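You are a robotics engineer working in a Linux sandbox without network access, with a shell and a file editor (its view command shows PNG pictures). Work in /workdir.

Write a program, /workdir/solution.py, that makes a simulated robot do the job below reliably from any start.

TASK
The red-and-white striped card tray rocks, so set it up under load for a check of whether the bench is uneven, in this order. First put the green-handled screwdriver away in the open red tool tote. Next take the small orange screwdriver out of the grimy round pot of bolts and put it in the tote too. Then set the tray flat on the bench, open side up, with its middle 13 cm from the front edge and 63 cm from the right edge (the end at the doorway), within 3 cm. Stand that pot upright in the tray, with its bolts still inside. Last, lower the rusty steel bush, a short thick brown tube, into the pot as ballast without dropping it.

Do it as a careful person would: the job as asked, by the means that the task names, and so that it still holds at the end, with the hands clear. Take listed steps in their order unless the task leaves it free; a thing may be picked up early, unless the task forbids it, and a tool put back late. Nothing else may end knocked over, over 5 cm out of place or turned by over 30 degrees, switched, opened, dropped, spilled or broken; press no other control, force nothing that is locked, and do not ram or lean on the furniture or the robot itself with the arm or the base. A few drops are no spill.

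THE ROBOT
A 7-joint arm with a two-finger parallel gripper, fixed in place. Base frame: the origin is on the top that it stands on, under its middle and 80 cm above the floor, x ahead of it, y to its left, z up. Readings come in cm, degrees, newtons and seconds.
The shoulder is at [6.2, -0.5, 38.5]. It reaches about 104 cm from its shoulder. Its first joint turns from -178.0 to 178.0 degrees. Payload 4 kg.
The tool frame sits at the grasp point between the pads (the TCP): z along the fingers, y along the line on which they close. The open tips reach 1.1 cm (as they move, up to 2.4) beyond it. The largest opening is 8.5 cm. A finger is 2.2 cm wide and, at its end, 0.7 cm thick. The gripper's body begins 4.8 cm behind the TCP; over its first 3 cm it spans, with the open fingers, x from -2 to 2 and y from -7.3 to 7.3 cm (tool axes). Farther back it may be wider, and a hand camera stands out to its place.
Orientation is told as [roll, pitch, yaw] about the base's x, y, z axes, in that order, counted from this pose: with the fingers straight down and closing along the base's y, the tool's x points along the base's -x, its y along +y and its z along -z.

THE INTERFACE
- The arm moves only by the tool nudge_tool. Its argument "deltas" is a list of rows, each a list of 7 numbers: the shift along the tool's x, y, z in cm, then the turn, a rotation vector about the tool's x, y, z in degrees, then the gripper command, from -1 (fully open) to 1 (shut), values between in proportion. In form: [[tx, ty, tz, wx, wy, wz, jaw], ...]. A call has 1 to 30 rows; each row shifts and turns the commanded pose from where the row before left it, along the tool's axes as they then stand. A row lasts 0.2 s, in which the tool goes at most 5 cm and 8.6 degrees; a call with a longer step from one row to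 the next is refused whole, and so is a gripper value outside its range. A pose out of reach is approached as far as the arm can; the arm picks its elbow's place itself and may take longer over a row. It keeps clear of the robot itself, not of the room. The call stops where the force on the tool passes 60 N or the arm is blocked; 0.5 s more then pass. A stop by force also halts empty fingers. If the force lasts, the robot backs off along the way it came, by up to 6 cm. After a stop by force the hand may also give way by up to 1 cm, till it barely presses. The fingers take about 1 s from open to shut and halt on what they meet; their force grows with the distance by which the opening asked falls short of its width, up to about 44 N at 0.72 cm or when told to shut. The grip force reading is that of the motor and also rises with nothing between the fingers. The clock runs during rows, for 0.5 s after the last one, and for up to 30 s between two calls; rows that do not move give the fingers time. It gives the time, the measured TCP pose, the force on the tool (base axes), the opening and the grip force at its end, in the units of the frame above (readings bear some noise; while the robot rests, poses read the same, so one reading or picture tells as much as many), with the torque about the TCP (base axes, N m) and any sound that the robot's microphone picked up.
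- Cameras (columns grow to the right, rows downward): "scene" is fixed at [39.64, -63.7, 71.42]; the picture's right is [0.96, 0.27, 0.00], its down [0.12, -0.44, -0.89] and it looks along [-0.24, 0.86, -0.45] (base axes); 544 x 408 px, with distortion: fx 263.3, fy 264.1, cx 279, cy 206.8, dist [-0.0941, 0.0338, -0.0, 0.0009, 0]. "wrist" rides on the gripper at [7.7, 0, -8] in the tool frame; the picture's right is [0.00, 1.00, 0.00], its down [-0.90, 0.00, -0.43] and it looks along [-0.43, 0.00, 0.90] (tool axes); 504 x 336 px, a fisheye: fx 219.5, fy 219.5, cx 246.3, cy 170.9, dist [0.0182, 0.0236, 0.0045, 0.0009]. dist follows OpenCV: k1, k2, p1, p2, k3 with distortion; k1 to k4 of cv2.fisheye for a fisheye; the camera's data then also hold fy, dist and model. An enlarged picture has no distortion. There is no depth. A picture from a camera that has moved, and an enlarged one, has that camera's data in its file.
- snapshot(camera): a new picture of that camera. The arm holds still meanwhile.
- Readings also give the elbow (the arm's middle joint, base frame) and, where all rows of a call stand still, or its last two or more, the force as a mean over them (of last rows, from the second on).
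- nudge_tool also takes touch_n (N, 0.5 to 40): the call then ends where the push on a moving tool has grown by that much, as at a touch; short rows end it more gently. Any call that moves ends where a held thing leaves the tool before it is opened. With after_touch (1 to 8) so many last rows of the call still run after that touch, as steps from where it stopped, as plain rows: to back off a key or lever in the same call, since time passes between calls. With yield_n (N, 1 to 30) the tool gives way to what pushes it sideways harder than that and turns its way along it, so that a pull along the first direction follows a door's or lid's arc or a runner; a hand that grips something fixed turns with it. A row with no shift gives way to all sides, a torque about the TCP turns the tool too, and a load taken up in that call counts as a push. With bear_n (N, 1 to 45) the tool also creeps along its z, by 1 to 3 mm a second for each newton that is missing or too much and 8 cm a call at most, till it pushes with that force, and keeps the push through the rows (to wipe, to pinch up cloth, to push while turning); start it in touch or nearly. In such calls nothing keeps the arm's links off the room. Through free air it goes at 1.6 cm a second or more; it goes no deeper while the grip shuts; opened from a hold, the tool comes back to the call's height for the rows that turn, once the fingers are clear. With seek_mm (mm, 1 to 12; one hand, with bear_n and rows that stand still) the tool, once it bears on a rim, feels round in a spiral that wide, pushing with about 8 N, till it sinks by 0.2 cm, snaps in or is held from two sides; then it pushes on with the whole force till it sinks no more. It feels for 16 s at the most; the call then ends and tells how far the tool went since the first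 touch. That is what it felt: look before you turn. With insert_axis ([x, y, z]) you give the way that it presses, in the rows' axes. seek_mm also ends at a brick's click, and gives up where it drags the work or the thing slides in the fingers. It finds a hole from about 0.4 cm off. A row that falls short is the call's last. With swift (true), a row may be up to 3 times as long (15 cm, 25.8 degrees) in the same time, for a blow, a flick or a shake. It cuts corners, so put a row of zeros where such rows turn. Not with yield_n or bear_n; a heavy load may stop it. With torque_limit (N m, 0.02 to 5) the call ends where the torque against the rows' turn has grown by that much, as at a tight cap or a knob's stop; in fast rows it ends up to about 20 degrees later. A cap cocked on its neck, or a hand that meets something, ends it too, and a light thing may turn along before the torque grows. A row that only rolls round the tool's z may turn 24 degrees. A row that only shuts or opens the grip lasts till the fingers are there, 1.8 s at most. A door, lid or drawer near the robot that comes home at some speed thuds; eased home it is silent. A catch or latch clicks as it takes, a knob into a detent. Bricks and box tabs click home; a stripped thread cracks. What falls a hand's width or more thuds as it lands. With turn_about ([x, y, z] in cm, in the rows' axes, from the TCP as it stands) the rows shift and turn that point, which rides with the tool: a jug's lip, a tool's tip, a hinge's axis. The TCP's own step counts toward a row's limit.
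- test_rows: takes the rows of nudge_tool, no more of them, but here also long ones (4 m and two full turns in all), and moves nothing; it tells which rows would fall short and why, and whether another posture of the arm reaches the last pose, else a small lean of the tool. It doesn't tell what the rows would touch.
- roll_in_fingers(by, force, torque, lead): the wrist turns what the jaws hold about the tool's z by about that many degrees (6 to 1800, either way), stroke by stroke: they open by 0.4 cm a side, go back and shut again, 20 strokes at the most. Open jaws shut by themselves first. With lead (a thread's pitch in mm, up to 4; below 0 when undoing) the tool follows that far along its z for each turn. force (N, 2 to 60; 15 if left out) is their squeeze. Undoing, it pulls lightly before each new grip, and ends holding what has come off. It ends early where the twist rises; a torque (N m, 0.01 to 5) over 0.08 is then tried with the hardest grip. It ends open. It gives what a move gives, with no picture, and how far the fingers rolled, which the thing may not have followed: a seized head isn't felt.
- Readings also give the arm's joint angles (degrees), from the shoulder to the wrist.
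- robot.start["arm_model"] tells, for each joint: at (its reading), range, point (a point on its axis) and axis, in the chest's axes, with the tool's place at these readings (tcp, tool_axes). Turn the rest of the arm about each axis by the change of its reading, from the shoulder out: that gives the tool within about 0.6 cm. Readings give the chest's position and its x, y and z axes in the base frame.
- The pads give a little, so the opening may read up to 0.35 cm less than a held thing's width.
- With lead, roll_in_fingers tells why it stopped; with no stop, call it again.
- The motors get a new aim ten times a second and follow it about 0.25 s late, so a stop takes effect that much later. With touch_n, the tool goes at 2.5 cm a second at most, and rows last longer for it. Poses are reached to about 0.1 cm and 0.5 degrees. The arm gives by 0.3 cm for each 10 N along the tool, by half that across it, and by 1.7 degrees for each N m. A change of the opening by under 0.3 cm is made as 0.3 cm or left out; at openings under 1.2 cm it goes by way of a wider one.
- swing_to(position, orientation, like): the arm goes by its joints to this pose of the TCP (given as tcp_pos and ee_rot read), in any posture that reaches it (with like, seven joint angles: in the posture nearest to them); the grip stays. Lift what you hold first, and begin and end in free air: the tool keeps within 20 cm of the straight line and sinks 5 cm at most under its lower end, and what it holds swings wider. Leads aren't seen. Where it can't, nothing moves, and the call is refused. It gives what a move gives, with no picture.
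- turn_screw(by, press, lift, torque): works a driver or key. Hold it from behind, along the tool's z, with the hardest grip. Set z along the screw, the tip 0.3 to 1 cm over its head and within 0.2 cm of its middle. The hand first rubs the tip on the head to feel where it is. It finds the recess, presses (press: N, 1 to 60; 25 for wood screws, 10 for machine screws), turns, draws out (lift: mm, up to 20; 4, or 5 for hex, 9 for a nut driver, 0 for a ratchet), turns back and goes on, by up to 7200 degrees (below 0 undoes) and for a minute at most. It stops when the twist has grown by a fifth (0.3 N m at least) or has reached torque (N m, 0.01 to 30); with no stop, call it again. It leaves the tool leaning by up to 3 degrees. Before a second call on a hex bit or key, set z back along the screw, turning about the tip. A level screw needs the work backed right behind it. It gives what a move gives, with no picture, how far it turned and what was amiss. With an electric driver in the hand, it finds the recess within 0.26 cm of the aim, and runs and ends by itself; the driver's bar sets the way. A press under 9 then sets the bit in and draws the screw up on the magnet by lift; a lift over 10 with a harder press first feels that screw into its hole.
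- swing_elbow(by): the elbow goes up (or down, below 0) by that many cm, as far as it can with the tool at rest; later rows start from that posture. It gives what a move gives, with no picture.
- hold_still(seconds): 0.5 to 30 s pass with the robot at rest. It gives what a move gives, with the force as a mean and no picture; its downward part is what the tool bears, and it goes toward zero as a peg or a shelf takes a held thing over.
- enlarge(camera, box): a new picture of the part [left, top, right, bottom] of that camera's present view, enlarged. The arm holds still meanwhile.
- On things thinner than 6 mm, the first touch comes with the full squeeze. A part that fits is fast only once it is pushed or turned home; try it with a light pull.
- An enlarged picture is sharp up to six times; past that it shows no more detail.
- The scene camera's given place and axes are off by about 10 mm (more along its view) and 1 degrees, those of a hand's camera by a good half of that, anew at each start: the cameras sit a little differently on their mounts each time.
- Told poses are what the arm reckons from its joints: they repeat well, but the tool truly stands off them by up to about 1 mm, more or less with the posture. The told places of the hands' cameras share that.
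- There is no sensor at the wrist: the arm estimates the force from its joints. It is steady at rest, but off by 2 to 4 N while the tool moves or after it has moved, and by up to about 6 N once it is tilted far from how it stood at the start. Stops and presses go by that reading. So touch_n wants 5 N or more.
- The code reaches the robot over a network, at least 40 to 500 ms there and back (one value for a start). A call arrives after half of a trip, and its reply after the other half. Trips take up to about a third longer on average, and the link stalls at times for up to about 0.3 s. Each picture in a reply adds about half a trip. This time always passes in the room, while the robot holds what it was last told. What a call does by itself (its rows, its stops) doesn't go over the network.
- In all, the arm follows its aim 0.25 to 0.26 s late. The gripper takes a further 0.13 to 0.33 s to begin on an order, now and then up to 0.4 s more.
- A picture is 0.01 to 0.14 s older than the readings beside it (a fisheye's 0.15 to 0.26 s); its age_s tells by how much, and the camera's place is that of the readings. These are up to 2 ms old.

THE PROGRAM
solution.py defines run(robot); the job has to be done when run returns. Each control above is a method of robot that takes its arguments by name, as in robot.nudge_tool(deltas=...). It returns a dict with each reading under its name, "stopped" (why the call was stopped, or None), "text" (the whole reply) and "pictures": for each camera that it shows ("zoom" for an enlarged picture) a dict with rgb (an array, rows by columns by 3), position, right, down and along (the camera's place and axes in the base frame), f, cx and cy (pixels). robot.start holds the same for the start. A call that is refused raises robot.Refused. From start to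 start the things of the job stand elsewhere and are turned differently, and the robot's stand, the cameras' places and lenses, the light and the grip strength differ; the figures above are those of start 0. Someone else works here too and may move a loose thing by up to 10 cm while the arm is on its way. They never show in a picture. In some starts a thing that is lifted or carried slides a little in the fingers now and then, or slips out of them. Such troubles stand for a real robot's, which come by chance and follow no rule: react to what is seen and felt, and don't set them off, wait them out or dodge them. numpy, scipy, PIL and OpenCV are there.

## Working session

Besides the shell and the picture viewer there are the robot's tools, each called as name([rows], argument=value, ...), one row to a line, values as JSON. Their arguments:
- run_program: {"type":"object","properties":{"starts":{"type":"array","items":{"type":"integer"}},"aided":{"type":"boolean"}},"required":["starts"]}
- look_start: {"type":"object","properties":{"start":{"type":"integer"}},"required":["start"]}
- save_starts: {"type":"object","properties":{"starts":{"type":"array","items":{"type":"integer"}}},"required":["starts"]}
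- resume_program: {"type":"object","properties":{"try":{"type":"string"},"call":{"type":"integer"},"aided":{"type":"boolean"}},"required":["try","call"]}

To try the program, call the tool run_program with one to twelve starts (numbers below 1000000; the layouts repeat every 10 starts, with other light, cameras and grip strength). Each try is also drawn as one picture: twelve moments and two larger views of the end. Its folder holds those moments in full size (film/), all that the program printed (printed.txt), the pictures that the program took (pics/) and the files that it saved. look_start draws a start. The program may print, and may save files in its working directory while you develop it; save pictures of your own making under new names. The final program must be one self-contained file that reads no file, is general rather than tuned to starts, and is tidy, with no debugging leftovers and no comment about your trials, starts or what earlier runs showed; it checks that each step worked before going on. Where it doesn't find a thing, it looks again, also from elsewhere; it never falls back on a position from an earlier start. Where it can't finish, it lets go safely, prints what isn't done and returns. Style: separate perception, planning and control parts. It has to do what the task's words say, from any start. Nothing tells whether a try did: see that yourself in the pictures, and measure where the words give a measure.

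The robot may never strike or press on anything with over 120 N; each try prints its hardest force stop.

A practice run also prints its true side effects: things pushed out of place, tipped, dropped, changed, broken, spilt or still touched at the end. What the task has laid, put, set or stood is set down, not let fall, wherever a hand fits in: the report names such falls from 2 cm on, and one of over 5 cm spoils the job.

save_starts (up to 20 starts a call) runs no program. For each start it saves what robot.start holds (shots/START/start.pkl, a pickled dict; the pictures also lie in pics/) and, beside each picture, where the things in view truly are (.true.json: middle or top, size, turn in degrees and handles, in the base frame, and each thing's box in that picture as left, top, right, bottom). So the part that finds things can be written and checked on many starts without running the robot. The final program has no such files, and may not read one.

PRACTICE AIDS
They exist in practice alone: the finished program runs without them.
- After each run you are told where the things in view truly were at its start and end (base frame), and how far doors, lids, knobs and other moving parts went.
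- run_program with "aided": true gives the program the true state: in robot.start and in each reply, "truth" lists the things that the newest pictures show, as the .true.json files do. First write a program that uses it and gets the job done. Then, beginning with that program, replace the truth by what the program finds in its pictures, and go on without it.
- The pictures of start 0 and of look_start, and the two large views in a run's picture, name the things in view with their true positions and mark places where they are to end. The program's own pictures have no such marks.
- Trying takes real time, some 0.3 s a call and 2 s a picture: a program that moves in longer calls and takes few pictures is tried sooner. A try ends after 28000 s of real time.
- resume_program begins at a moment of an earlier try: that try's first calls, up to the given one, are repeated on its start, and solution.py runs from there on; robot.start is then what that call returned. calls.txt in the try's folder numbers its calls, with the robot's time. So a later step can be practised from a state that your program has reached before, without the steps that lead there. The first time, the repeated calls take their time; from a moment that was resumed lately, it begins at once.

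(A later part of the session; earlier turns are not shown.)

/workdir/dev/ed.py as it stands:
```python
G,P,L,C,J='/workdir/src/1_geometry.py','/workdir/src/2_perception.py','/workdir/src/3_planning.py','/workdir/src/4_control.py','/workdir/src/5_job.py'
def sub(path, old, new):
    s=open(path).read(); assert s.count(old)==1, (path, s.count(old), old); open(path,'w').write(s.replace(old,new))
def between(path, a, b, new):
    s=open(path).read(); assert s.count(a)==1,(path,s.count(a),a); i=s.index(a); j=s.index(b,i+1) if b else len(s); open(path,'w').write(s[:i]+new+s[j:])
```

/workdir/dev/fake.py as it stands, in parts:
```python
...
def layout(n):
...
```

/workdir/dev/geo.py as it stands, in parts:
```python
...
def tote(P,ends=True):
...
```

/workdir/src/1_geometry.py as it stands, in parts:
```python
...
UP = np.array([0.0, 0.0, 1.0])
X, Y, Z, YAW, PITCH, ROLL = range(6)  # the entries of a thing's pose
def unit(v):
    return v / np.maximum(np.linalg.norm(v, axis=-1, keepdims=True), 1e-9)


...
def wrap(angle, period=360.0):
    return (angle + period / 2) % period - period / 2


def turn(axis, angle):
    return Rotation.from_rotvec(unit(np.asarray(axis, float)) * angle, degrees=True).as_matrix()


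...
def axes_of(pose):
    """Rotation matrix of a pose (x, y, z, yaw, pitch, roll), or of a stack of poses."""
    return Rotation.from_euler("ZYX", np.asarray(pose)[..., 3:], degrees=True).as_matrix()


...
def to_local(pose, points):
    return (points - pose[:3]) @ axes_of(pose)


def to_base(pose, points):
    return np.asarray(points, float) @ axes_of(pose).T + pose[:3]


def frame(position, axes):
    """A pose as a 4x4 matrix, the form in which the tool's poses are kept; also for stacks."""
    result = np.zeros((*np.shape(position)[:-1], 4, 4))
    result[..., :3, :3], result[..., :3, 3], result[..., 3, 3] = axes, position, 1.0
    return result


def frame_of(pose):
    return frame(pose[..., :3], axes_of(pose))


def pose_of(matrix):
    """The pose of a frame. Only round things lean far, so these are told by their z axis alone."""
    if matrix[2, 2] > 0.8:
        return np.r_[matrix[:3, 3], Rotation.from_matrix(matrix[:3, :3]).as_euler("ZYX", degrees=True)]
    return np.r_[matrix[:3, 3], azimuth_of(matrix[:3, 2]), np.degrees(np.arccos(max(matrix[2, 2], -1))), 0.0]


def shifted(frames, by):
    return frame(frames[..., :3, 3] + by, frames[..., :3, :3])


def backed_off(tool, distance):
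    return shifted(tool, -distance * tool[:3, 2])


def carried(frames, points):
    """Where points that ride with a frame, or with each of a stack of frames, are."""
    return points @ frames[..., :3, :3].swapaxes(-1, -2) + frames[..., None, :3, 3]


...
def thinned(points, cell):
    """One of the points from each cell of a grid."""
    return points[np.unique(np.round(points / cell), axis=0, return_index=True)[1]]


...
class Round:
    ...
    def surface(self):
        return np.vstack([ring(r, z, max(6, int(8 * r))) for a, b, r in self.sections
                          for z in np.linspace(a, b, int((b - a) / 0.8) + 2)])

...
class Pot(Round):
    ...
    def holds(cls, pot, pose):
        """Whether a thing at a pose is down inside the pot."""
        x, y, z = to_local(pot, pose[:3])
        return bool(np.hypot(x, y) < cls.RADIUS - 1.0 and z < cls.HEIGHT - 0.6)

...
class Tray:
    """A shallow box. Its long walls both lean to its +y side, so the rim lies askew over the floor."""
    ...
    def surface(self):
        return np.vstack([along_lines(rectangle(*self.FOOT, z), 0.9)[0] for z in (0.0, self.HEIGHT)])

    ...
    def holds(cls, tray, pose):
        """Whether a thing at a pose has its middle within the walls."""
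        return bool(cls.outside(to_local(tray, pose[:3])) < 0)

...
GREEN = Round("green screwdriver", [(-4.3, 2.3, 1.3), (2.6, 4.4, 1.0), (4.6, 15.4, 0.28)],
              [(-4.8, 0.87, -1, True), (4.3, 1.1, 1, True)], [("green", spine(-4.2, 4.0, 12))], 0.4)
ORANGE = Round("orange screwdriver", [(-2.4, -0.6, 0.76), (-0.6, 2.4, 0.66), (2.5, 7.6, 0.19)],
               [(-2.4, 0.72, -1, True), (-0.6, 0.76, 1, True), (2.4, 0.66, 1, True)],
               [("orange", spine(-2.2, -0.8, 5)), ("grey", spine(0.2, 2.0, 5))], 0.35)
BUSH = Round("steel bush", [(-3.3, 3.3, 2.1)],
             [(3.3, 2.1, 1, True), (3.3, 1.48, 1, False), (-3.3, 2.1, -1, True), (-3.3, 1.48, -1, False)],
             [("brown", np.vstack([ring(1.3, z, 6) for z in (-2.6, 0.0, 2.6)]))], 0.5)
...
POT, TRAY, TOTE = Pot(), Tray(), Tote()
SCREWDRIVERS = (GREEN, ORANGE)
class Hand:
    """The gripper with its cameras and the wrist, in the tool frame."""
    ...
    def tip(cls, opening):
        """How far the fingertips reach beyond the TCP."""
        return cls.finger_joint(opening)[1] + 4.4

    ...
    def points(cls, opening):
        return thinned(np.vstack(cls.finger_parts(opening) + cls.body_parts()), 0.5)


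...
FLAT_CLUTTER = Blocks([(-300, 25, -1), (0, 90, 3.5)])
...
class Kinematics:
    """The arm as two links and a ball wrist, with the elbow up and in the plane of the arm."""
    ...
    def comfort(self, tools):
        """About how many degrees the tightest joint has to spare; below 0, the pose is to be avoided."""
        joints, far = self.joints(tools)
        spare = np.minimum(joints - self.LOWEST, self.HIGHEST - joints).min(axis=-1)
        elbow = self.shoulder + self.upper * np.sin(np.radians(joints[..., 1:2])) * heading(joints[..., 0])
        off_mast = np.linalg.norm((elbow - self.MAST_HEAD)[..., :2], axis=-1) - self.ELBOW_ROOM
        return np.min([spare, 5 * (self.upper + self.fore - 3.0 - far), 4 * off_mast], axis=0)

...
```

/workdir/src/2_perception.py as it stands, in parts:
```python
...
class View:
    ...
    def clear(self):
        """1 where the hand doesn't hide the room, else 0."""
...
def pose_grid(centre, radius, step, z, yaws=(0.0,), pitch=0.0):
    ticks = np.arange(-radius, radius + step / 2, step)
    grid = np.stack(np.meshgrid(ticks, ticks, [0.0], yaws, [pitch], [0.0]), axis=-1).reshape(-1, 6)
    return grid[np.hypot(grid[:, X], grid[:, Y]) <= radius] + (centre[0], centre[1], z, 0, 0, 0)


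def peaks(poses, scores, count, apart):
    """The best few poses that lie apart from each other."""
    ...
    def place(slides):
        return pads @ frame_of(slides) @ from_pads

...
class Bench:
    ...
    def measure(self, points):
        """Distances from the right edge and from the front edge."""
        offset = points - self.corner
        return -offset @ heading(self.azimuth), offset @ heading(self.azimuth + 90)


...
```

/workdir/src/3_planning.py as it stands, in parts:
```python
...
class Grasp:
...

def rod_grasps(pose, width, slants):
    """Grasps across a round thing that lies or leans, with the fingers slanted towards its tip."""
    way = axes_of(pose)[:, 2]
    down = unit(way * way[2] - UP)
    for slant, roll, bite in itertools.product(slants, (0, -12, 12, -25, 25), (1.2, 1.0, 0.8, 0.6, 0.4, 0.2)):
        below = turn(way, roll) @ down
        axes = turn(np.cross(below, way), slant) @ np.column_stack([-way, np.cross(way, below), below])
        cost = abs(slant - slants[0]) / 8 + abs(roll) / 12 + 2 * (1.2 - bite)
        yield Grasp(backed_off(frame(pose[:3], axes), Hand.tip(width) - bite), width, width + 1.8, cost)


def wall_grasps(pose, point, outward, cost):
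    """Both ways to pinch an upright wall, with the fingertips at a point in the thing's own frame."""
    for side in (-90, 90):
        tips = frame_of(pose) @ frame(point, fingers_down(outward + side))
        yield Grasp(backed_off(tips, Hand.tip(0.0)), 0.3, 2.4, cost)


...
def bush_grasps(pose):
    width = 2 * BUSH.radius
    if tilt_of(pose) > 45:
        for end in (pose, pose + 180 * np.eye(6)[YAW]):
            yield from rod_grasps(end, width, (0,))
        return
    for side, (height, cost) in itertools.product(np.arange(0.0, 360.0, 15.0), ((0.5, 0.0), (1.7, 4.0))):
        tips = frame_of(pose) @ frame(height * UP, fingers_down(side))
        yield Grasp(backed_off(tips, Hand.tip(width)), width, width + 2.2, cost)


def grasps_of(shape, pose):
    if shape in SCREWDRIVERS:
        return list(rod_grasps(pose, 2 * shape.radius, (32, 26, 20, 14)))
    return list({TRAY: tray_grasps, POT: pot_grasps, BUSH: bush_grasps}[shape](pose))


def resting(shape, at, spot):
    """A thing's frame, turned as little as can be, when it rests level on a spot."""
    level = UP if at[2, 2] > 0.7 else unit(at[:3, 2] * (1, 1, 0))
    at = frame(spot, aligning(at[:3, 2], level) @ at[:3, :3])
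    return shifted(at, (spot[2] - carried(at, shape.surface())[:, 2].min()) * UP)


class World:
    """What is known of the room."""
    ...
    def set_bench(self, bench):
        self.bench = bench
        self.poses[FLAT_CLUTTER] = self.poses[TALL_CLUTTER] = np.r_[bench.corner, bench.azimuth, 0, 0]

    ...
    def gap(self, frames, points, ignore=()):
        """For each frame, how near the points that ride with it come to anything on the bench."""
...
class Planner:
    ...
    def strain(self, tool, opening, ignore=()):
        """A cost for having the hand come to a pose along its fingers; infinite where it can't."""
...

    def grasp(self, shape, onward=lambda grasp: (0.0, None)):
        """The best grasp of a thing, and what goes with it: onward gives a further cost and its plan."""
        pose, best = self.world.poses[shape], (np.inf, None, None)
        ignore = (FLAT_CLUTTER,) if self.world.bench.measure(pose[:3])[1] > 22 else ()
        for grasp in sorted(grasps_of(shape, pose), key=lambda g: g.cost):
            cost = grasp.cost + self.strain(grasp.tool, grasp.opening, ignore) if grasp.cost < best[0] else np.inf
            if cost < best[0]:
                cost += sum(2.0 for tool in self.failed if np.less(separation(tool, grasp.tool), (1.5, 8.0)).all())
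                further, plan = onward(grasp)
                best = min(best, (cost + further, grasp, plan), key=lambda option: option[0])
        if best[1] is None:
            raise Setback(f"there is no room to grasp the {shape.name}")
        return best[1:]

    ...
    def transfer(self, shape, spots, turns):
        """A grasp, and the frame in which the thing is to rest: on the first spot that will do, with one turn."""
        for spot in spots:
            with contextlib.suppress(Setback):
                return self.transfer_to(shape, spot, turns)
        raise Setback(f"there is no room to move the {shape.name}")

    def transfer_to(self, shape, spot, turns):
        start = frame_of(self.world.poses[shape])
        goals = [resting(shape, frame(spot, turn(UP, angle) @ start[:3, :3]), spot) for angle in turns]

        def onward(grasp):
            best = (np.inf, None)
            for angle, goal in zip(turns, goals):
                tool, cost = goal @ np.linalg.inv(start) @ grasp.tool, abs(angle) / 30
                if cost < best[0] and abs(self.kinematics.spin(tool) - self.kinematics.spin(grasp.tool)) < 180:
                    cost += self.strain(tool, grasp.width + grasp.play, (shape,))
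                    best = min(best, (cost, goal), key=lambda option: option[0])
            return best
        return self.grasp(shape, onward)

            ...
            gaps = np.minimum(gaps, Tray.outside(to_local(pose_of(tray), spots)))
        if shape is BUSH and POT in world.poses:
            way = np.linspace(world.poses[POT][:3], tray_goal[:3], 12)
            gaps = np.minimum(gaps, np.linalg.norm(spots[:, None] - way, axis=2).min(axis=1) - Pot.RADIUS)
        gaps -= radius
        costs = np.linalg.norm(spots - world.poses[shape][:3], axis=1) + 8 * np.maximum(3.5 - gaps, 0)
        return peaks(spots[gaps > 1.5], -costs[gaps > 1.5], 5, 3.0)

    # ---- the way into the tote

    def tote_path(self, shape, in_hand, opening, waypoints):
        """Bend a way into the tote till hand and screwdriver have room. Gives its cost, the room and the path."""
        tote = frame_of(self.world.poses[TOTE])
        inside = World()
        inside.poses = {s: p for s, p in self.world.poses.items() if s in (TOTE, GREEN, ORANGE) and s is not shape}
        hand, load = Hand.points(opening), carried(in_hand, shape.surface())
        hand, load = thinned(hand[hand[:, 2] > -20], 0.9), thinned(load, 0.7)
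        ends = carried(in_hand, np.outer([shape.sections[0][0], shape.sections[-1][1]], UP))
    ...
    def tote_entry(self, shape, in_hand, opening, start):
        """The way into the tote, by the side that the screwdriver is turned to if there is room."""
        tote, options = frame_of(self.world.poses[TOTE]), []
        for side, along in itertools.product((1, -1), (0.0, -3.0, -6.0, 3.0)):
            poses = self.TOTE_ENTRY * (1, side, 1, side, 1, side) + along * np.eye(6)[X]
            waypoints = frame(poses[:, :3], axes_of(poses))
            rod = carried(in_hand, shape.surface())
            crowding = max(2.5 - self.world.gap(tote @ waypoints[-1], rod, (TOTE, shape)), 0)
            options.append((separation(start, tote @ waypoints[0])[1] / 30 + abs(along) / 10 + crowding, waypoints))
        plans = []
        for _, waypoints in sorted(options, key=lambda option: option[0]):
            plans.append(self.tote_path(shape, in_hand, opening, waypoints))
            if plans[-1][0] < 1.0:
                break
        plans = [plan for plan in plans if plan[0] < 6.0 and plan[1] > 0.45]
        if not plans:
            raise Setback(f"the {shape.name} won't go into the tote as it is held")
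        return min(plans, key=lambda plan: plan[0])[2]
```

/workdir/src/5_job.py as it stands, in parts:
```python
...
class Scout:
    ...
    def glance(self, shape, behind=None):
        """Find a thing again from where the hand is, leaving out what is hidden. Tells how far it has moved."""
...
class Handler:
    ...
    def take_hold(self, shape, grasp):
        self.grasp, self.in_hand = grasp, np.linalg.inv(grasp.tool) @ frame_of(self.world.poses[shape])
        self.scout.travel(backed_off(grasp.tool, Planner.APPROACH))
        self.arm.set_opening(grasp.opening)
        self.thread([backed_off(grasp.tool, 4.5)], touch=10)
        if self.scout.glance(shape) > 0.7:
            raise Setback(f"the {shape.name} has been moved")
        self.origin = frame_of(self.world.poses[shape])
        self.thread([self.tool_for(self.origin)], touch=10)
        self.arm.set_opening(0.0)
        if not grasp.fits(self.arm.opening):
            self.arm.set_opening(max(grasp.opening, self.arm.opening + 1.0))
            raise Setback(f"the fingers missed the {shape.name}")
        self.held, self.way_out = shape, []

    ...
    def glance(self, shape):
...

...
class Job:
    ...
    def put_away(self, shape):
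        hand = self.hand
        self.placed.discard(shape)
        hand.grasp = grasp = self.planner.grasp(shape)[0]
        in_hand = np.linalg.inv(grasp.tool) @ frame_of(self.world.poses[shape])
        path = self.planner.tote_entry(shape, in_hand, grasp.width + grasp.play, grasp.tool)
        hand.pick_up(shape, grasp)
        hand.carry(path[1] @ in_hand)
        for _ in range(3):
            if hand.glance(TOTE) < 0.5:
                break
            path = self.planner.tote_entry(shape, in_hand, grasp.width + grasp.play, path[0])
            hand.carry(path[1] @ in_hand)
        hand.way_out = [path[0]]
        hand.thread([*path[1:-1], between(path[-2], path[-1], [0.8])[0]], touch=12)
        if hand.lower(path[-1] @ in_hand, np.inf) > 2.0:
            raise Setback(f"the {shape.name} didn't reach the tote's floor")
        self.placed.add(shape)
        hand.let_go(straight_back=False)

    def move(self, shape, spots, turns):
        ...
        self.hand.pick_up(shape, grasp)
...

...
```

```bash
cd /workdir && grep -v "^   #" runs/028_start0/log.txt | cut -c1-200 | grep -v "find_tote\|LOCATE\|CARRY" | head -120
```

```text
SURVEY ()
SWING_OUT (27.57)
 bench (Bench(corner=array([86.15, 69.18,  0.  ]), azimuth=np.float64(44.924572526434304)), 0.6800049424817481)
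 gains [1.06 1.02 1.06]
 find_tray card tray v[1, 2, 5] [ 22.11  15.24   0.   -45.08   0.     0.  ] e0.67 c0.67 s1.00 ERR [-0.89 -0.66 -0.05] tyaw 135.0 ttilt 0/0 1.8s
 find_pot pot of bolts v[1, 2, 5] [45.16 38.12  0.12  0.    0.    0.  ] e0.82 c0.94 s1.00 ERR [-0.14 -0.08  0.12] tyaw 45.0 ttilt 0/0 1.9s
 find_standing_bush steel bush v[1, 2, 5] [20.52 32.7   3.45  0.    0.    0.  ] e0.91 c1.00 s1.00 ERR [-0.08 -0.    0.15] tyaw 156.0 ttilt 0/0 1.8s
 find_screwdriver green screwdriver v[1, 2, 5] [ 19.5   19.3    2.28 142.05  99.09   0.  ] e0.86 c0.93 s1.00 ERR [-0.64 -0.39 -1.08] tyaw 135.0 ttilt 4/99 0.7s
 find_screwdriver orange screwdriver v[1, 2, 5] [ 43.3   38.51   4.61  -4.23 139.46   0.  ] e0.41 c0.95 s1.00 ERR [-0.31  0.18 -0.46] tyaw 60.0 ttilt 58/139 1.2s
 find_screwdriver green screwdriver v[6, 7] [ 19.55  19.16   1.88 134.75  84.77   0.  ] e0.84 c0.96 s1.00 ERR [-0.17  0.01 -0.13] tyaw 135.0 ttilt 4/85 0.7s
PUT_AWAY (green screwdriver)
 tote_path (green screwdriver) -> (0.04, 0.94, (F([68.22 56.5  27.5 ] z[ 0.4   0.3  -0.86]), F([68.22 56.5  17.5 ] z[ 0.4   0.3  -0.86]), F([66.31 56.07 14.69] z[ 0.22  0.34 -0.91]), F([63.53 55.68 11
TAKE_HOLD (green screwdriver, Grasp([20.4  18.3   3.47] z[-0.43  0.43 -0.8 ] x[ 0.56 -0.57 -0.6 ] c1.6))
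 find_again green screwdriver v[8] [ 18.95  19.71   1.88 134.75  84.77   0.  ] e0.57 c1.00 s1.00 ERR [-0.77  0.56 -0.13] tyaw 135.0 ttilt 4/85 0.1s
 glance (green screwdriver) -> 0.81 0.2s
!! SETBACK in take_hold: the green screwdriver has been moved
RECOVER ()
 find_screwdriver green screwdriver v[11, 12] [ 19.55  19.17   2.06 134.57  84.96   0.  ] e0.82 c0.95 s1.00 ERR [-0.16  0.03  0.04] tyaw 135.0 ttilt 4/85 0.8s
PUT_AWAY (green screwdriver)
 tote_path (green screwdriver) -> (0.03, 0.94, (F([68.16 56.5  27.5 ] z[ 0.4   0.3  -0.86]), F([68.16 56.5  17.5 ] z[ 0.4   0.3  -0.86]), F([66.24 56.07 14.69] z[ 0.22  0.34 -0.91]), F([63.47 55.67 11
TAKE_HOLD (green screwdriver, Grasp([20.65 18.56  3.62] z[-0.55  0.3  -0.78] x[ 0.48 -0.65 -0.59] c2.6))
 find_again green screwdriver v[13] [ 19.33  19.61   2.06 134.57  84.96   0.  ] e0.42 c1.00 s1.00 ERR [-0.38  0.47  0.04] tyaw 135.0 ttilt 4/85 0.2s
 glance (green screwdriver) -> 0.49 0.2s
      truth in hand [-4.18 -0.    4.58] at [15.9, 23.1, 3.7] tilt 4
TEXT INJECT DROP green screwdriver 1 [20.42 18.94  8.8 ]
      truth in hand [-0.55  0.45  8.69] at [15.1, 21.7, 2.4] tilt 90
!! SETBACK in check_grip: the green screwdriver slipped out of the fingers
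RECOVER ()
 find_screwdriver green screwdriver v[16, 17] [ 18.2   17.26   1.8  126.59  84.05   0.  ] e0.84 c0.90 s1.00 ERR [-0.13 -0.09 -0.04] tyaw 127.0 ttilt 90/84 0.6s
PUT_AWAY (green screwdriver)
 tote_path (green screwdriver) -> (1.11, 0.59, (F([66.47 54.   27.4 ] z[ 0.41  0.28 -0.87]), F([66.47 54.   17.4 ] z[ 0.41  0.28 -0.87]), F([64.48 53.61 14.67] z[ 0.22  0.34 -0.91]), F([62.54 54.39 12
 tote_path (green screwdriver) -> (1.14, 0.52, (F([64.3  51.56 26.95] z[ 0.45  0.28 -0.85]), F([64.3  51.56 16.95] z[ 0.45  0.28 -0.85]), F([62.18 51.21 13.87] z[ 0.14  0.45 -0.88]), F([60.91 51.48 14
 tote_path (green screwdriver) -> (1.15, 0.63, (F([68.28 56.37 27.38] z[ 0.41  0.28 -0.87]), F([68.28 56.37 17.38] z[ 0.41  0.28 -0.87]), F([66.28 56.03 14.74] z[ 0.22  0.34 -0.91]), F([63.58 55.57 12
 tote_path (green screwdriver) -> (1.12, 0.58, (F([70.17 58.46 26.55] z[ 0.48  0.32 -0.82]), F([70.17 58.46 16.55] z[ 0.48  0.32 -0.82]), F([68.08 58.07 14.52] z[ 0.29  0.38 -0.88]), F([65.26 58.29 12
 tote_path (green screwdriver) -> (1.13, 0.59, (F([54.17 67.17 27.44] z[ 0.2   0.42 -0.89]), F([54.17 67.17 17.44] z[ 0.2   0.42 -0.89]), F([54.53 64.97 14.68] z[ 0.26  0.31 -0.91]), F([55.16 61.98 11
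 tote_path (green screwdriver) -> (1.18, 0.54, (F([52.72 64.6  27.34] z[ 0.22  0.35 -0.91]), F([52.72 64.6  17.34] z[ 0.22  0.35 -0.91]), F([52.98 62.26 14.73] z[ 0.25  0.3  -0.92]), F([53.88 61.1  12
 tote_path (green screwdriver) -> (1.36, 0.60, (F([55.62 69.18 26.64] z[ 0.24  0.47 -0.85]), F([55.62 69.18 16.64] z[ 0.24  0.47 -0.85]), F([56.15 67.28 14.54] z[ 0.27  0.34 -0.9 ]), F([56.96 64.38 11
 tote_path (green screwdriver) -> (1.27, 0.88, (F([50.43 62.23 27.01] z[ 0.22  0.4  -0.89]), F([50.43 62.23 17.01] z[ 0.22  0.4  -0.89]), F([51.59 60.38 13.36] z[ 0.38  0.27 -0.88]), F([50.31 58.36 15
TAKE_HOLD (green screwdriver, Grasp([19.11 16.74  3.73] z[-0.42  0.23 -0.88] x[ 0.48 -0.76 -0.43] c4.5))
 find_again green screwdriver v[18] [ 17.88  17.71   1.8  126.59  84.05   0.  ] e0.68 c1.00 s1.00 ERR [-0.45  0.36 -0.04] tyaw 127.0 ttilt 90/84 0.2s
 glance (green screwdriver) -> 0.55 0.2s
      truth in hand [-4.59  0.06  3.74] at [15.0, 21.6, 3.6] tilt 91
 find_again tool tote v[19] [64.43 65.74  0.   52.19  0.    0.  ] e0.86 c0.65 s0.58 ERR [-0.07 -0.06  0.  ] tyaw 53.0 ttilt 0/0 0.3s
 glance (tool tote) -> 0.11 0.3s
 lower (F([63.7  57.71  1.81] z[-0.42  0.9   0.03])) -> -0.35 0.0s
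LET_GO ()
      truth green screwdriver: [61.7, 62.1, 1.7] -> [61.2, 61.9, 1.6] yaw 115.0 tilt 144
      truth green screwdriver: [61.2, 61.9, 1.6] -> [61.1, 61.8, 1.5] yaw 115.0 tilt 150
 find_screwdriver green screwdriver v[20, 21] [ 63.22  56.66   2.29 113.06  97.47   0.  ] e0.53 c0.92 s1.00 ERR [ 0.01 -0.16  0.08] tyaw 115.0 ttilt 150/97 0.8s
 find_screwdriver orange screwdriver v[22, 23] [ 43.03  38.43   4.67  -6.04 122.94   0.  ] e0.63 c0.94 s1.00 ERR [-0.1  -0.    0.15] tyaw 60.0 ttilt 58/123 0.6s
PUT_AWAY (orange screwdriver)
 tote_path (orange screwdriver) -> (0.87, 0.90, (F([56.26 69.31 27.41] z[ 0.25  0.49 -0.84]), F([56.26 69.31 17.41] z[ 0.25  0.49 -0.84]), F([56.37 67.39 14.69] z[ 0.29  0.34 -0.9 ]), F([57.06 64.55 1
TAKE_HOLD (orange screwdriver, Grasp([43.05 38.42  5.91] z[-0.02  0.   -1.  ] x[-0.99  0.11  0.02] c0.0))
 find_again orange screwdriver v[24] [ 42.91  38.4    4.67  -6.04 122.94   0.  ] e0.53 c0.56 s1.00 ERR [-0.22 -0.03  0.15] tyaw 60.0 ttilt 58/123 0.1s
 glance (orange screwdriver) -> 0.12 0.1s
      truth in hand [-2.41  0.1   2.82] at [45.3, 38.2, 4.3] tilt 58
TEXT INJECT DROP orange screwdriver 3 [46.25 45.86 15.85]
      truth in hand [ 6.48 -1.33 14.81] at [40.8, 46.3, 0.6] tilt 88
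      truth in hand [ 7.35 -2.81 25.69] at [40.8, 46.3, 0.6] tilt 88
!! SETBACK in check_grip: the orange screwdriver slipped out of the fingers
RECOVER ()
 find_screwdriver orange screwdriver v[27, 28] [ 37.96  46.86   1.09 -13.28  92.68   0.  ] e0.47 c1.00 s1.00 ERR [-0.31 -0.04  0.37] tyaw -98.0 ttilt 88/93 0.5s
 find_screwdriver orange screwdriver v[29, 30] [ 38.12  46.93   0.56 -12.64  94.5    0.  ] e0.58 c1.00 s1.00 ERR [-0.15  0.06 -0.24] tyaw -98.0 ttilt 88/94 0.4s
PUT_AWAY (orange screwdriver)
 tote_path (orange screwdriver) -> (5.83, -0.23, (F([69.8  58.71 27.36] z[ 0.45  0.35 -0.82]), F([69.8  58.71 17.36] z[ 0.45  0.35 -0.82]), F([67.89 58.23 14.68] z[ 0.28  0.39 -0.88]), F([65.03 58.22 
 tote_path (orange screwdriver) -> (2.95, 0.47, (F([54.46 66.99 27.51] z[ 0.21  0.43 -0.88]), F([54.46 66.99 17.51] z[ 0.21  0.43 -0.88]), F([54.52 65.01 14.7 ] z[ 0.27  0.31 -0.91]), F([55.29 61.9  1
 tote_path (orange screwdriver) -> (3.89, 0.45, (F([56.14 69.21 27.43] z[ 0.25  0.48 -0.84]), F([56.14 69.21 17.43] z[ 0.25  0.48 -0.84]), F([56.26 67.29 14.69] z[ 0.29  0.33 -0.9 ]), F([57.01 64.42 1
 tote_path (orange screwdriver) -> (1.49, 0.47, (F([52.65 64.62 27.52] z[ 0.22  0.41 -0.88]), F([52.65 64.62 17.52] z[ 0.22  0.41 -0.88]), F([52.71 62.38 14.55] z[ 0.26  0.33 -0.91]), F([53.81 60.84 1
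 tote_path (orange screwdriver) -> (5.66, -0.23, (F([68.14 56.49 27.5 ] z[ 0.4   0.3  -0.86]), F([68.14 56.49 17.5 ] z[ 0.4   0.3  -0.86]), F([66.27 56.03 14.7 ] z[ 0.22  0.34 -0.91]), F([63.9  56.4  
 tote_path (orange screwdriver) -> (0.85, 0.78, (F([51.51 61.65 26.71] z[ 0.25  0.38 -0.89]), F([51.51 61.65 16.71] z[ 0.25  0.38 -0.89]), F([51.23 59.38 14.07] z[ 0.35  0.22 -0.91]), F([53.88 61.34 1
TAKE_HOLD (orange screwdriver, Grasp([37.53 47.06  2.73] z[ 0.26 -0.06 -0.96] x[-0.94  0.21 -0.27] c3.5))
 find_again orange screwdriver v[31] [ 38.43  46.71   0.56 -12.64  94.5    0.  ] e0.75 c0.85 s1.00 ERR [ 0.16 -0.16 -0.24] tyaw -98.0 ttilt 88/94 0.1s
 glance (orange screwdriver) -> 0.38 0.1s
      truth in hand [-2.37  0.07  2.83] at [40.8, 46.2, 1.8] tilt 88
 find_again tool tote v[32] [64.49 65.64  0.   52.76  0.    0.  ] e0.89 c0.79 s0.66 ERR [-0.01 -0.16  0.  ] tyaw 53.0 ttilt 0/0 0.4s
 glance (tool tote) -> 0.16 0.4s
 lower (F([55.48 59.08  1.36] z[ 0.87 -0.48  0.07])) -> -0.15 0.0s
LET_GO ()
      truth small orange screwdriver: [57.6, 58.1, 1.6] -> [57.8, 58.2, 0.9] yaw -113.0 tilt 88
 find_screwdriver orange screwdriver v[33, 34] [ 55.56  60.04   0.87 -11.41 133.85   0.  ] e0.41 c0.97 s1.00 ERR [-0.41  1.47 -1.83] tyaw -113.0 ttilt 88/134 0.7s
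 find_tray card tray v[35, 36] [ 22.93  15.97   0.   134.94   0.     0.  ] e0.83 c0.75 s1.00 ERR [ 0.03 -0.03 -0.05] tyaw 135.0 ttilt 0/0 0.9s
 find_pot pot of bolts v[35, 36] None 0.0s
 find_pot pot of bolts v[37, 38] [45.21 38.16  0.14  0.    0.    0.  ] e0.83 c1.00 s1.00 ERR [-0.09 -0.04  0.14] tyaw 45.0 ttilt 0/0 0.8s
 find_standing_bush steel bush v[37, 38] None 0.0s
 find_lying_bush steel bush v[37, 38] None 0.0s
 find_bush_in_pot steel bush v[37, 38] None 2.0s
 find_standing_bush steel bush v[39, 40] [20.53 32.69  3.4   0.    0.    0.  ] e0.91 c0.95 s1.00 ERR [-0.07 -0.01  0.1 ] tyaw 156.0 ttilt 0/0 0.4s
SET_TRAY ()
 tray_goal ([32.36 33.89  0.  ]) -> ([ 32.36  33.89   0.   134.92   0.     0.  ], (steel bush)) 0.1s
PARK (steel bush, [ 32.36  33.89   0.   134.92   0.     0.  ])
 parking_spots (steel bush) -> ([34.79 47.04  0.  ], [36.91 49.16  0.  ], [39.74 47.74  0.  ], [41.86 49.86  0.  ], [44.69 48.44  0.  ]) 0.0s
 transfer (steel bush) -> (Grasp([20.53 32.69  6.14] z[ 0.  0. -1.] x[-0.26  0.97  0.  ] c0.0), F([34.79 47.04  3.3 ] z[0. 0. 1.])) 0.2s
TAKE_HOLD (steel bush, Grasp([20.53 32.69  6.14] z[ 0.  0. -1.] x[-0.26  0.97  0.  ] c0.0))
      truth rusty steel bush: [20.6, 32.7, 3.3] -> [28.7, 35.0, 3.3] yaw 141.0 tilt 0
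 find_again steel bush v[41] [20.53 32.72  3.4   0.    0.    0.  ] e0.02 c0.81 s1.00 ERR [-8.17 -2.28  0.1 ] tyaw 141.0 ttilt 0/0 0.1s
!! SETBACK in glance: the steel bush isn't where it was
RECOVER ()
 find_tray card tray v[42, 43] [ 22.93  15.97   0.   134.91   0.     0.  ] e0.81 c0.67 s1.00 ERR [ 0.03 -0.03 -0.05] tyaw 135.0 ttilt 0/0 0.7s
 find_pot pot of bolts v[42, 43] None 0.0s
 find_pot pot of bolts v[44, 45] [45.19 38.15  0.17  0.    0.    0.  ] e0.85 c1.00 s1.00 ERR [-0.11 -0.05  0.17] tyaw 45.0 ttilt 0/0 0.6s
 find_standing_bush steel bush v[44, 45] None 0.0s
 find_lying_bush steel bush v[44, 45] None 0.0s
 find_bush_in_pot steel bush v[44, 45] None 1.8s
 find_standing_bush steel bush v[46, 47] [28.73 34.95  3.39  0.    0.    0.  ] e0.86 c0.76 s1.00 ERR [ 0.03 -0.05  0.09] tyaw 141.0 ttilt 0/0 0.4s
 find_standing_bush steel bush v[48, 49] [28.72 34.95  3.42  0.    0.    0.  ] e0.84 c0.97 s1.00 ERR [ 0.02 -0.05  0.12] tyaw 141.0 ttilt 0/0 0.5s
SET_TRAY ()
 tray_goal ([32.36 33.89  0.  ]) -> ([ 32.36  33.89   0.   134.92   0.     0.  ], (steel bush)) 0.1s
PARK (steel bush, [ 32.36  33.89   0.   134.92   0.     0.  ])
 parking_spots (steel bush) -> ([35.49 46.33  0.  ], [38.32 47.74  0.  ], [41.15 49.15  0.  ], [39.74 51.98  0.  ], [44.69 48.44  0.  ]) 0.0s
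 transfer (steel bush) -> (Grasp([28.72 34.95  6.16] z[ 0.  0. -1.] x[0.97 0.26 0.  ] c0.0), F([35.49 46.33  3.3 ] z[0. 0. 1.])) 0.2s
TAKE_HOLD (steel bush, Grasp([28.72 34.95  6.16] z[ 0.  0. -1.] x[0.97 0.26 0.  ] c0.0))
 find_again steel bush v[50] [28.72 34.9   3.42  0.    0.    0.  ] e0.94 c0.99 s1.00 ERR [ 0.02 -0.1   0.12] tyaw 141.0 ttilt 0/0 0.1s
 glance (steel bush) -> 0.05 0.2s
      truth in hand [-0.05 -0.07  2.79] at [28.7, 35.0, 4.6] tilt 0
TEXT INJECT DROP steel bush 1 [28.77 34.95  7.39]
      truth in hand [-0.01  0.04  4.06] at [28.8, 34.8, 3.3] tilt 0
 find_in_hand steel bush v[51] [28.73 34.74  3.38  0.3   0.28 -0.08] e0.93 c0.97 s0.77 ERR [-0.07 -0.06  0.08] tyaw 139.0 ttilt 0/0 0.3s
 in_hand (steel bush) -> F([-0.1   0.05  3.98] z[ 0.01 -0.   -1.  ]) 0.3s
 find_in_hand steel bush v[52] [28.66 34.82  4.51  0.3   0.32  0.07] e0.91 c0.99 s0.77 ERR [-0.04 -0.08  0.11] tyaw 139.0 ttilt 0/0 0.2s
 in_hand (steel bush) -> F([-0.12  0.04  3.98] z[ 0.01  0.   -1.  ]) 0.2s
```

```bash
cd /workdir && cat > dev/mc.py <<'E'
"""How often a screwdriver that lies anywhere on the strip can be taken."""
import sys
sys.argv, ARGS = sys.argv[:1], sys.argv[1:]
exec(open('/workdir/dev/fake.py').read())
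def scenes(shape, count, seed=0):
    rng=np.random.default_rng(seed); L=[layout(n) for n in range(10)]
    while count:
        n=rng.integers(10); st,P,bench=L[n]; w=World(); w.set_bench(bench); w.poses.update({k:v for k,v in P.items() if k is not shape and not (shape is ORANGE and k is GREEN)})
        a=P[shape][:3]*(1,1,0); b=to_base(P[TOTE],(-22,0,0))
        p=a+(b-a)*rng.uniform(0,1)+rng.normal(0,3,3)*(1,1,0)
        yaw=P[shape][YAW]+rng.normal(0,35) if shape is GREEN else rng.uniform(0,360)
        r,f=bench.measure(p)
        if f<1.5: continue
        ok=False
        for z,pitch in ((0,93),(0.4,92),(0.4,85)):
            pose=np.r_[p[:2],shape.radius+z,yaw,pitch,0]
            if z and not Tray.holds(P[TRAY],pose): break
            if w.gap(frame_of(pose),shape.surface())>-0.05: ok=True; break
        if not ok: continue
        w.poses[shape]=pose; count-=1
        yield n,Planner(Kinematics(st),w)
if __name__=='__main__':
  for shape in SCREWDRIVERS:
    res={}; t=time.time()
    for n,pl in scenes(shape,int(ARGS[0])):
        try:
            g=pl.grasp(shape)[0]; r='ok'
            if len(ARGS)>1:
                pl.tote_entry(shape,np.linalg.inv(g.tool)@frame_of(pl.world.poses[shape]),g.width+g.play,g.tool)
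        except Setback as e: r=str(e)
        res[r]=res.get(r,0)+1
    print(shape.name,res,f'{time.time()-t:.0f}s',flush=True)
E
python3 dev/mc.py 40 t
```

```text
green screwdriver {'there is no room to grasp the green screwdriver': 21, 'ok': 19} 186s
orange screwdriver {'there is no room to grasp the orange screwdriver': 36, 'ok': 4} 19s
```

```bash
cd /workdir && cat > dev/mc2.py <<'E'
import sys
A=sys.argv[1:]; sys.argv=sys.argv[:1]
src=open('/workdir/dev/mc.py').read().split("if __name__")[0]
exec(src.replace("sys.argv[:1], sys.argv[1:]","sys.argv[:1], []"))
def family(shape,pose,slants,shifts,rolls,extra,flip=(0,)):
    for sh in shifts:
        p=pose.copy(); p[:3]=to_base(pose,sh*UP)
        way=axes_of(pose)[:,2]; down=unit(way*way[2]-UP); width=2*shape.radius
        for slant,roll,bite,fl in itertools.product(slants,rolls,(0.8,0.4,0.2),flip):
            below=turn(way,roll)@down
            axes=turn(np.cross(below,way),slant)@np.column_stack([-way,np.cross(way,below),below])@turn(UP,fl)
            yield Grasp(backed_off(frame(p[:3],axes),Hand.tip(width)-bite),width,width+extra,0)
def feasible(pl,shape,gs,ignore=()):
    return any(np.isfinite(pl.strain(g.tool,g.opening,ignore)) for g in gs)
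for shape in SCREWDRIVERS:
    sh=(0,2,-2,3.3) if shape is GREEN else (0,1,-1.2)
    tests={'now':((32,20,14),(0,),(0,-12,12,-25,25),1.8),
           'slant':((32,14,0),(0,),(0,-12,12,-25,25),1.8),
           'slant+shift':((32,14,0),sh,(0,-12,12,-25,25),1.8),
           'all':((32,14,0,-15),sh,(0,-12,12,-25,25),1.2,(0,180))}
    res={k:0 for k in tests}; res['no pot/bush']=0; res['all, no pot/bush']=0; N=0
    for n,pl in scenes(shape,40):
        pose=pl.world.poses[shape]; N+=1; ok=False
        for k,a in tests.items():
            ok=ok or feasible(pl,shape,family(shape,pose,*a)); res[k]+=ok
        res['no pot/bush']+=feasible(pl,shape,family(shape,pose,*tests['now']),(POT,BUSH))
        z=ok or feasible(pl,shape,family(shape,pose,*tests['all']),(POT,BUSH)); res['all, no pot/bush']+=z
        if not z: print('  hard',n,to_local(pl.world.poses[TOTE],pose[:3]),wrap(pose[YAW]-pl.world.poses[TOTE][YAW]))
    print(shape.name,N,res,flush=True)
E
timeout 560 python3 dev/mc2.py
```

```text
  hard 7 [-18.9   0.9   1.3] 136.02863176570293
  hard 3 [-55.3  -5.8   1.7] 89.49726844344946
green screwdriver 40 {'now': 19, 'slant': 20, 'slant+shift': 25, 'all': 30, 'no pot/bush': 29, 'all, no pot/bush': 38}
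  hard 6 [-22.4  -3.8   0.8] -66.29272051624844
  hard 7 [-15.7   0.6   0.8] -105.24810684477677
  hard 8 [-20.6  -6.9   0.8] -26.22436089556777
  hard 0 [-21.   -4.3   0.8] 96.27610576804148
  hard 3 [-20.7  -1.3   0.8] 159.3910184308313
  hard 7 [-20.   -0.4   0.8] -57.217650917734716
  hard 5 [-22.6  -5.2   0.8] 121.73967633237208
  hard 5 [-21.4  -7.1   0.8] -110.77773424662303
  hard 3 [-19.9  -1.6   0.8] 22.64237944378968
  hard 7 [-24.3   0.6   0.8] -76.45610388928117
  hard 7 [-22.7  -2.2   0.8] -19.68254871508151
  hard 8 [-21.4  -1.7   0.8] 33.38837118841707
  hard 7 [-20.    4.4   0.8] 72.19642179625359
  hard 9 [-24.1   0.7   0.8] -66.20989421142036
  hard 4 [-15.4  -4.4   0.8] -52.312064936523655
  hard 5 [-24.6  -2.2   0.8] -101.38439787727862
  hard 2 [-22.2   4.2   0.8] -18.842994486604454
  hard 5 [-20.9  -3.1   0.8] 111.23679156147267
  hard 3 [-22.3   1.3   0.8] -64.35842181194795
  hard 6 [-19.2  -0.7   0.8] 94.27104570741744
orange screwdriver 40 {'now': 4, 'slant': 4, 'slant+shift': 6, 'all': 10, 'no pot/bush': 8, 'all, no pot/bush': 20}
```

```bash
cd /workdir && cat > dev/mc3.py <<'E'
exec(open('/workdir/dev/mc2.py').read().split("for shape in SCREWDRIVERS")[0])
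for n,pose,tray in ((1,[53.9,1.1,1.3,74.5,92,0],None),(3,[32.1,0.35,2.0,91,86,0],[29.14,-4.11,0,-90,0,0]),(3,[32.1,0.35,2.0,91,86,0],None)):
    st,P,bench=layout(n); w=World(); w.set_bench(bench); w.poses.update(P); w.poses[GREEN]=pose=np.array(pose)
    if tray: w.poses[TRAY]=np.array(tray)
    pl=Planner(Kinematics(st),w)
    print('scene',n)
    for extra in (1.8,1.2):
      for sh in (0,2,-2,3.3):
        print(extra,sh,{sl:[r for r in (0,-12,12,-25,25,-38,38) if feasible(pl,GREEN,family(GREEN,pose,(sl,),(sh,),(r,),extra))] for sl in (40,32,20,14,6,0,-12)})
st,P,bench=layout(1); w=World(); w.set_bench(bench); w.poses.update(P); pl=Planner(Kinematics(st),w)
for sh in (0,2,-2,3.3):
    for sl in (14,6,0,-12):
        g=next(family(GREEN,P[GREEN],(sl,),(sh,),(0,),1.8)); t=time.time()
        try: pl.tote_entry(GREEN,np.linalg.inv(g.tool)@frame_of(P[GREEN]),3.6,g.tool); r='ok'
        except Setback: r='no'
        print(sh,sl,r,f'{time.time()-t:.0f}s',flush=True)
E
timeout 570 python3 dev/mc3.py
```

```text
scene 1
1.8 0 {40: [], 32: [], 20: [], 14: [], 6: [], 0: [], -12: []}
1.8 2 {40: [], 32: [], 20: [], 14: [], 6: [], 0: [-12], -12: []}
1.8 -2 {40: [], 32: [], 20: [], 14: [], 6: [], 0: [], -12: []}
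1.8 3.3 {40: [], 32: [], 20: [], 14: [], 6: [-12], 0: [], -12: []}
1.2 0 {40: [], 32: [], 20: [], 14: [], 6: [], 0: [], -12: []}
1.2 2 {40: [], 32: [], 20: [], 14: [], 6: [-12], 0: [-12], -12: []}
1.2 -2 {40: [], 32: [], 20: [], 14: [], 6: [], 0: [], -12: []}
1.2 3.3 {40: [], 32: [], 20: [], 14: [], 6: [-12], 0: [], -12: []}
scene 3
1.8 0 {40: [], 32: [], 20: [], 14: [], 6: [], 0: [], -12: []}
1.8 2 {40: [], 32: [], 20: [], 14: [], 6: [], 0: [], -12: []}
1.8 -2 {40: [], 32: [], 20: [], 14: [], 6: [], 0: [], -12: []}
1.8 3.3 {40: [], 32: [], 20: [], 14: [], 6: [], 0: [-12], -12: []}
1.2 0 {40: [], 32: [], 20: [], 14: [], 6: [], 0: [], -12: []}
1.2 2 {40: [], 32: [], 20: [], 14: [], 6: [], 0: [], -12: []}
1.2 -2 {40: [], 32: [], 20: [], 14: [], 6: [], 0: [], -12: []}
1.2 3.3 {40: [], 32: [], 20: [], 14: [], 6: [], 0: [-12], -12: []}
scene 3
1.8 0 {40: [], 32: [], 20: [], 14: [], 6: [], 0: [], -12: []}
1.8 2 {40: [], 32: [], 20: [], 14: [], 6: [], 0: [], -12: []}
1.8 -2 {40: [], 32: [], 20: [], 14: [], 6: [], 0: [], -12: []}
1.8 3.3 {40: [], 32: [], 20: [], 14: [], 6: [], 0: [], -12: []}
1.2 0 {40: [], 32: [], 20: [], 14: [], 6: [], 0: [0], -12: []}
1.2 2 {40: [], 32: [-12], 20: [], 14: [], 6: [], 0: [0], -12: []}
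1.2 -2 {40: [], 32: [], 20: [], 14: [], 6: [], 0: [], -12: []}
1.2 3.3 {40: [-12], 32: [], 20: [], 14: [], 6: [], 0: [], -12: []}
0 14 ok 17s
0 6 ok 19s
0 0 no 20s
0 -12 no 19s
2 14 ok 21s
2 6 ok 20s
2 0 ok 18s
2 -12 no 26s
-2 14 ok 20s
-2 6 ok 16s
-2 0 ok 25s
-2 -12 no 23s
3.3 14 no 15s
3.3 6 ok 16s
3.3 0 no 17s
3.3 -12 no 21s
```

```bash
cd /workdir && cat > dev/mc4.py <<'E'
exec(open('/workdir/dev/mc2.py').read().split("for shape in SCREWDRIVERS")[0])
st,P,bench=layout(1); w=World(); w.set_bench(bench); w.poses.update(P); pl=Planner(Kinematics(st),w)
tp=Planner.tote_path; log=[]
def f(s,*a):
    r=tp(s,*a); log.append((round(r[0],1),round(r[1],2))); return r
Planner.tote_path=f
for shape,shs,wd in ((GREEN,(6.5,9),0.56),(ORANGE,(4.2,),0.38)):
  for sh in shs:
    for sl in (32,20,8):
        p=P[shape].copy(); p[:3]=to_base(p,sh*UP); g=next(rod_grasps(p,wd,(sl,))); t=time.time(); log.clear()
        try: pl.tote_entry(shape,np.linalg.inv(g.tool)@frame_of(P[shape]),wd+1.5,g.tool); r='ok'
        except Setback: r='no'
        print(shape.name,sh,sl,r,f'{time.time()-t:.0f}s',[(float(a),float(b)) for a,b in log],flush=True)
E
timeout 570 python3 dev/mc4.py
```

```text
green screwdriver 6.5 32 no 20s [(10.8, 0.66), (9.6, 0.85), (12.5, 0.69), (10.7, 0.65), (13.5, 0.61), (9.7, 0.73), (12.8, 0.64), (10.7, 0.85)]
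green screwdriver 6.5 20 no 16s [(15.4, 0.41), (15.3, 0.81), (16.1, 0.68), (14.6, 0.63), (12.0, 0.72), (12.6, 0.67), (14.4, 0.56), (13.5, 0.92)]
green screwdriver 6.5 8 no 19s [(13.3, 0.68), (17.1, 0.74), (15.1, 0.69), (12.9, 0.53), (13.9, 0.88), (14.2, 0.66), (14.4, 0.84), (13.9, 0.77)]
green screwdriver 9 32 no 21s [(14.9, 0.47), (8.7, 0.64), (16.6, 0.34), (15.0, 0.47), (18.8, 0.56), (18.5, 0.65), (19.9, 0.62), (10.8, 0.74)]
green screwdriver 9 20 no 23s [(7.6, 0.4), (7.2, 0.67), (17.9, 0.53), (8.7, 0.72), (7.3, 0.56), (14.8, 0.37), (7.3, 0.56), (7.0, 0.71)]
green screwdriver 9 8 ok 24s [(2.7, 0.63), (1.9, 0.67), (2.5, 0.65), (2.4, 0.65), (2.9, 0.68), (2.0, 0.65), (2.9, 0.68), (2.6, 0.64)]
orange screwdriver 4.2 32 ok 17s [(4.7, 0.39), (4.5, 0.44), (4.9, 0.42), (4.6, 0.51), (4.6, 0.44), (4.7, 0.48), (4.4, 0.44), (12.1, 0.54)]
orange screwdriver 4.2 20 ok 2s [(0.8, 0.87)]
orange screwdriver 4.2 8 ok 6s [(1.3, 0.6), (0.9, 0.65)]
```

```bash
cd /workdir && python3 - <<'E'
exec(open('/workdir/dev/ed.py').read())
between(L,"def rod_grasps(","def wall_grasps(",'''def rod_grasps(point, way, width, slants, cost=0.0):
    """Grasps across a round thing that lies or leans, with the fingers slanted the way that it points."""
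    down = unit(way * way[2] - UP)
    for slant, roll, bite in itertools.product(slants, (0, -12, 12, -25, 25), (1.2, 1.0, 0.8, 0.6, 0.4, 0.2)):
        below = turn(way, roll) @ down
        axes = turn(np.cross(below, way), slant) @ np.column_stack([-way, np.cross(way, below), below])
        tool = backed_off(frame(point, axes), Hand.tip(width) - bite)
        yield Grasp(tool, width, width + 1.8, cost + abs(slant - slants[0]) / 8 + abs(roll) / 12 + 2 * (1.2 - bite))


def stowing_grasps(shape, pose):
    """Grasps of a screwdriver's handle with which it can be laid in the tote."""
    return rod_grasps(pose[:3], axes_of(pose)[:, 2], 2 * shape.radius, (32, 26, 20, 14))


def screwdriver_grasps(shape, pose):
    """Grasps anywhere along a screwdriver."""
    for (first, last, radius), end in itertools.product(shape.sections, (1, -1)):
        for z in np.arange(first + 1.0, last - 0.5, 2.4):
            yield from rod_grasps(to_base(pose, z * UP), end * axes_of(pose)[:, 2], 2 * radius, (0, 25), abs(z) / 4)


''')
sub(L,"""        for end in (pose, pose + 180 * np.eye(6)[YAW]):
            yield from rod_grasps(end, width, (0,))
""","""        for end in (1, -1):
            yield from rod_grasps(pose[:3], end * axes_of(pose)[:, 2], width, (0,))
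""")
sub(L,"""        return list(rod_grasps(pose, 2 * shape.radius, (32, 26, 20, 14)))
    return list({TRAY: tray_grasps, POT: pot_grasps, BUSH: bush_grasps}[shape](pose))
""","""        return screwdriver_grasps(shape, pose)
    return {TRAY: tray_grasps, POT: pot_grasps, BUSH: bush_grasps}[shape](pose)
""")
sub(L,"def grasp(self, shape, onward=lambda grasp: (0.0, None)):","def grasp(self, shape, choices=grasps_of, onward=lambda grasp: (0.0, None)):")
sub(L,"sorted(grasps_of(shape, pose), key","sorted(choices(shape, pose), key")
sub(L,"return self.grasp(shape, onward)","return self.grasp(shape, onward=onward)")
sub(L,"""    # ---- the way into the tote
""",'''    def clearings(self, shape):
        """Spots on the bench or the tray where a screwdriver, pointing as it does, has room round its handle."""
        world, pose, ignore = self.world, self.world.poses[shape], (shape, FLAT_CLUTTER)
        level = resting(shape, frame_of(pose), np.zeros(3))
        rod, spots = carried(level, shape.surface()), pose_grid(pose, 30, 1.5, 0.0)[:, :3]
        spots = spots[np.abs(world.bench.measure(spots[:, None] + rod)[1] - 14.0).max(axis=1) < 13.0]
        grasp = next(stowing_grasps(shape, pose_of(level)))
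        hand = thinned(Hand.points(grasp.opening), 0.9)
        tools = shifted(grasp.tool, spots + (Tray.FLOOR + 1.0 - carried(grasp.tool, hand)[:, 2].min()) * UP)
        room = np.minimum(world.gap(tools, hand, ignore), self.kinematics.comfort(tools) / 10)
        spots[world.gap(frame(spots, np.eye(3)), rod, ignore) < 0.5, 2] = Tray.HEIGHT + 0.3 - shape.radius
        free = (room > 0.3) & (world.gap(frame(spots, np.eye(3)), rod, ignore) > 0.0)
        costs = np.linalg.norm(spots - pose[:3], axis=1) + 15 * np.maximum(1.5 - room, 0)
        return peaks(spots[free], -costs[free], 4, 3.0)

    # ---- the way into the tote
''')
sub(L,'''        return min(plans, key=lambda plan: plan[0])[2]
''','''        return min(plans, key=lambda plan: plan[0])[2]

    def stowing(self, shape):
        """A grasp of a screwdriver, how it then sits in the hand, and its way into the tote."""
        grasp = self.grasp(shape, stowing_grasps)[0]
        in_hand = np.linalg.inv(grasp.tool) @ frame_of(self.world.poses[shape])
        return grasp, in_hand, self.tote_entry(shape, in_hand, grasp.width + grasp.play, grasp.tool)
''')
sub(J,'''        hand = self.hand
        self.placed.discard(shape)
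        hand.grasp = grasp = self.planner.grasp(shape)[0]
        in_hand = np.linalg.inv(grasp.tool) @ frame_of(self.world.poses[shape])
        path = self.planner.tote_entry(shape, in_hand, grasp.width + grasp.play, grasp.tool)
''','''        """Lay a screwdriver in the tote or, where it is too hemmed in for that, first in a clearer place."""
        hand = self.hand
        self.placed.discard(shape)
        try:
            grasp, in_hand, path = self.planner.stowing(shape)
        except Setback:
            return self.move(shape, self.planner.clearings(shape), [0])
''')
sub(J,"if self.scout.glance(shape) > 0.7:","if self.scout.glance(shape) > 1.0:")
E
cat > dev/mc5.py <<'E'
import sys
A=sys.argv[1:]; sys.argv=sys.argv[:1]
exec(open('/workdir/dev/mc.py').read().split("if __name__")[0])
def test(shape,pl):
    try: pl.grasp(shape,stowing_grasps); return 'direct'
    except Setback: pass
    spots=pl.clearings(shape)
    if not spots: return 'no spot'
    try: pl.grasp(shape)
    except Setback: return 'no grasp'
    try: g,goal=pl.transfer(shape,spots,[0])
    except Setback: return 'no transfer'
    p=pose_of(goal); p[Z]=shape.radius+0.4*Tray.holds(pl.world.poses[TRAY],p); pl.world.poses[shape]=p
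    try: pl.grasp(shape,stowing_grasps); return 'relaid'
    except Setback: return 'relaid in vain'
def wall_scenes(count):
    rng=np.random.default_rng(1)
    for n in range(count):
        st,P,bench=layout(n%10); w=World(); w.set_bench(bench); w.poses.update(P)
        loc=to_local(P[TRAY],P[GREEN][:3]); side=rng.choice([-1,1])
        w.poses[GREEN]=np.r_[to_base(P[TRAY],(loc[0]+rng.uniform(-2,1)*np.sign(loc[0]),side*rng.uniform(3,3.9),1.9)),P[GREEN][YAW]+rng.normal(0,3),86,0]
        yield n,Planner(Kinematics(st),w)
def pot_scenes(count):
    rng=np.random.default_rng(1)
    for n in range(count):
        st,P,bench=layout(n%10); w=World(); w.set_bench(bench); w.poses.update(P); del w.poses[GREEN]
        a=rng.uniform(0,360); p=P[ORANGE].copy(); p[:3]=P[POT][:3]+turn(UP,a)@(p[:3]-P[POT][:3]); p[YAW]+=a; w.poses[ORANGE]=p
        yield n,Planner(Kinematics(st),w)
for name,shape,sc in (('wall',GREEN,wall_scenes(20)),('pot',ORANGE,pot_scenes(20)),('any',GREEN,scenes(GREEN,20)),('any',ORANGE,scenes(ORANGE,20))):
    if A and name not in A: continue
    res={}; t=time.time()
    for n,pl in sc:
        r=test(shape,pl); res[r]=res.get(r,0)+1
    print(name,shape.name,res,f'{time.time()-t:.0f}s',flush=True)
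E
(timeout 570 python3 dev/mc5.py wall pot & timeout 570 python3 dev/mc5.py any; wait)
```

```text
any green screwdriver {'relaid': 8, 'no spot': 4, 'direct': 7, 'no grasp': 1} 27s
any orange screwdriver {'no grasp': 9, 'no spot': 7, 'direct': 2, 'relaid': 1, 'no transfer': 1} 12s
wall green screwdriver {'relaid': 11, 'direct': 8, 'no grasp': 1} 73s
pot orange screwdriver {'direct': 18, 'no spot': 2} 3s
```

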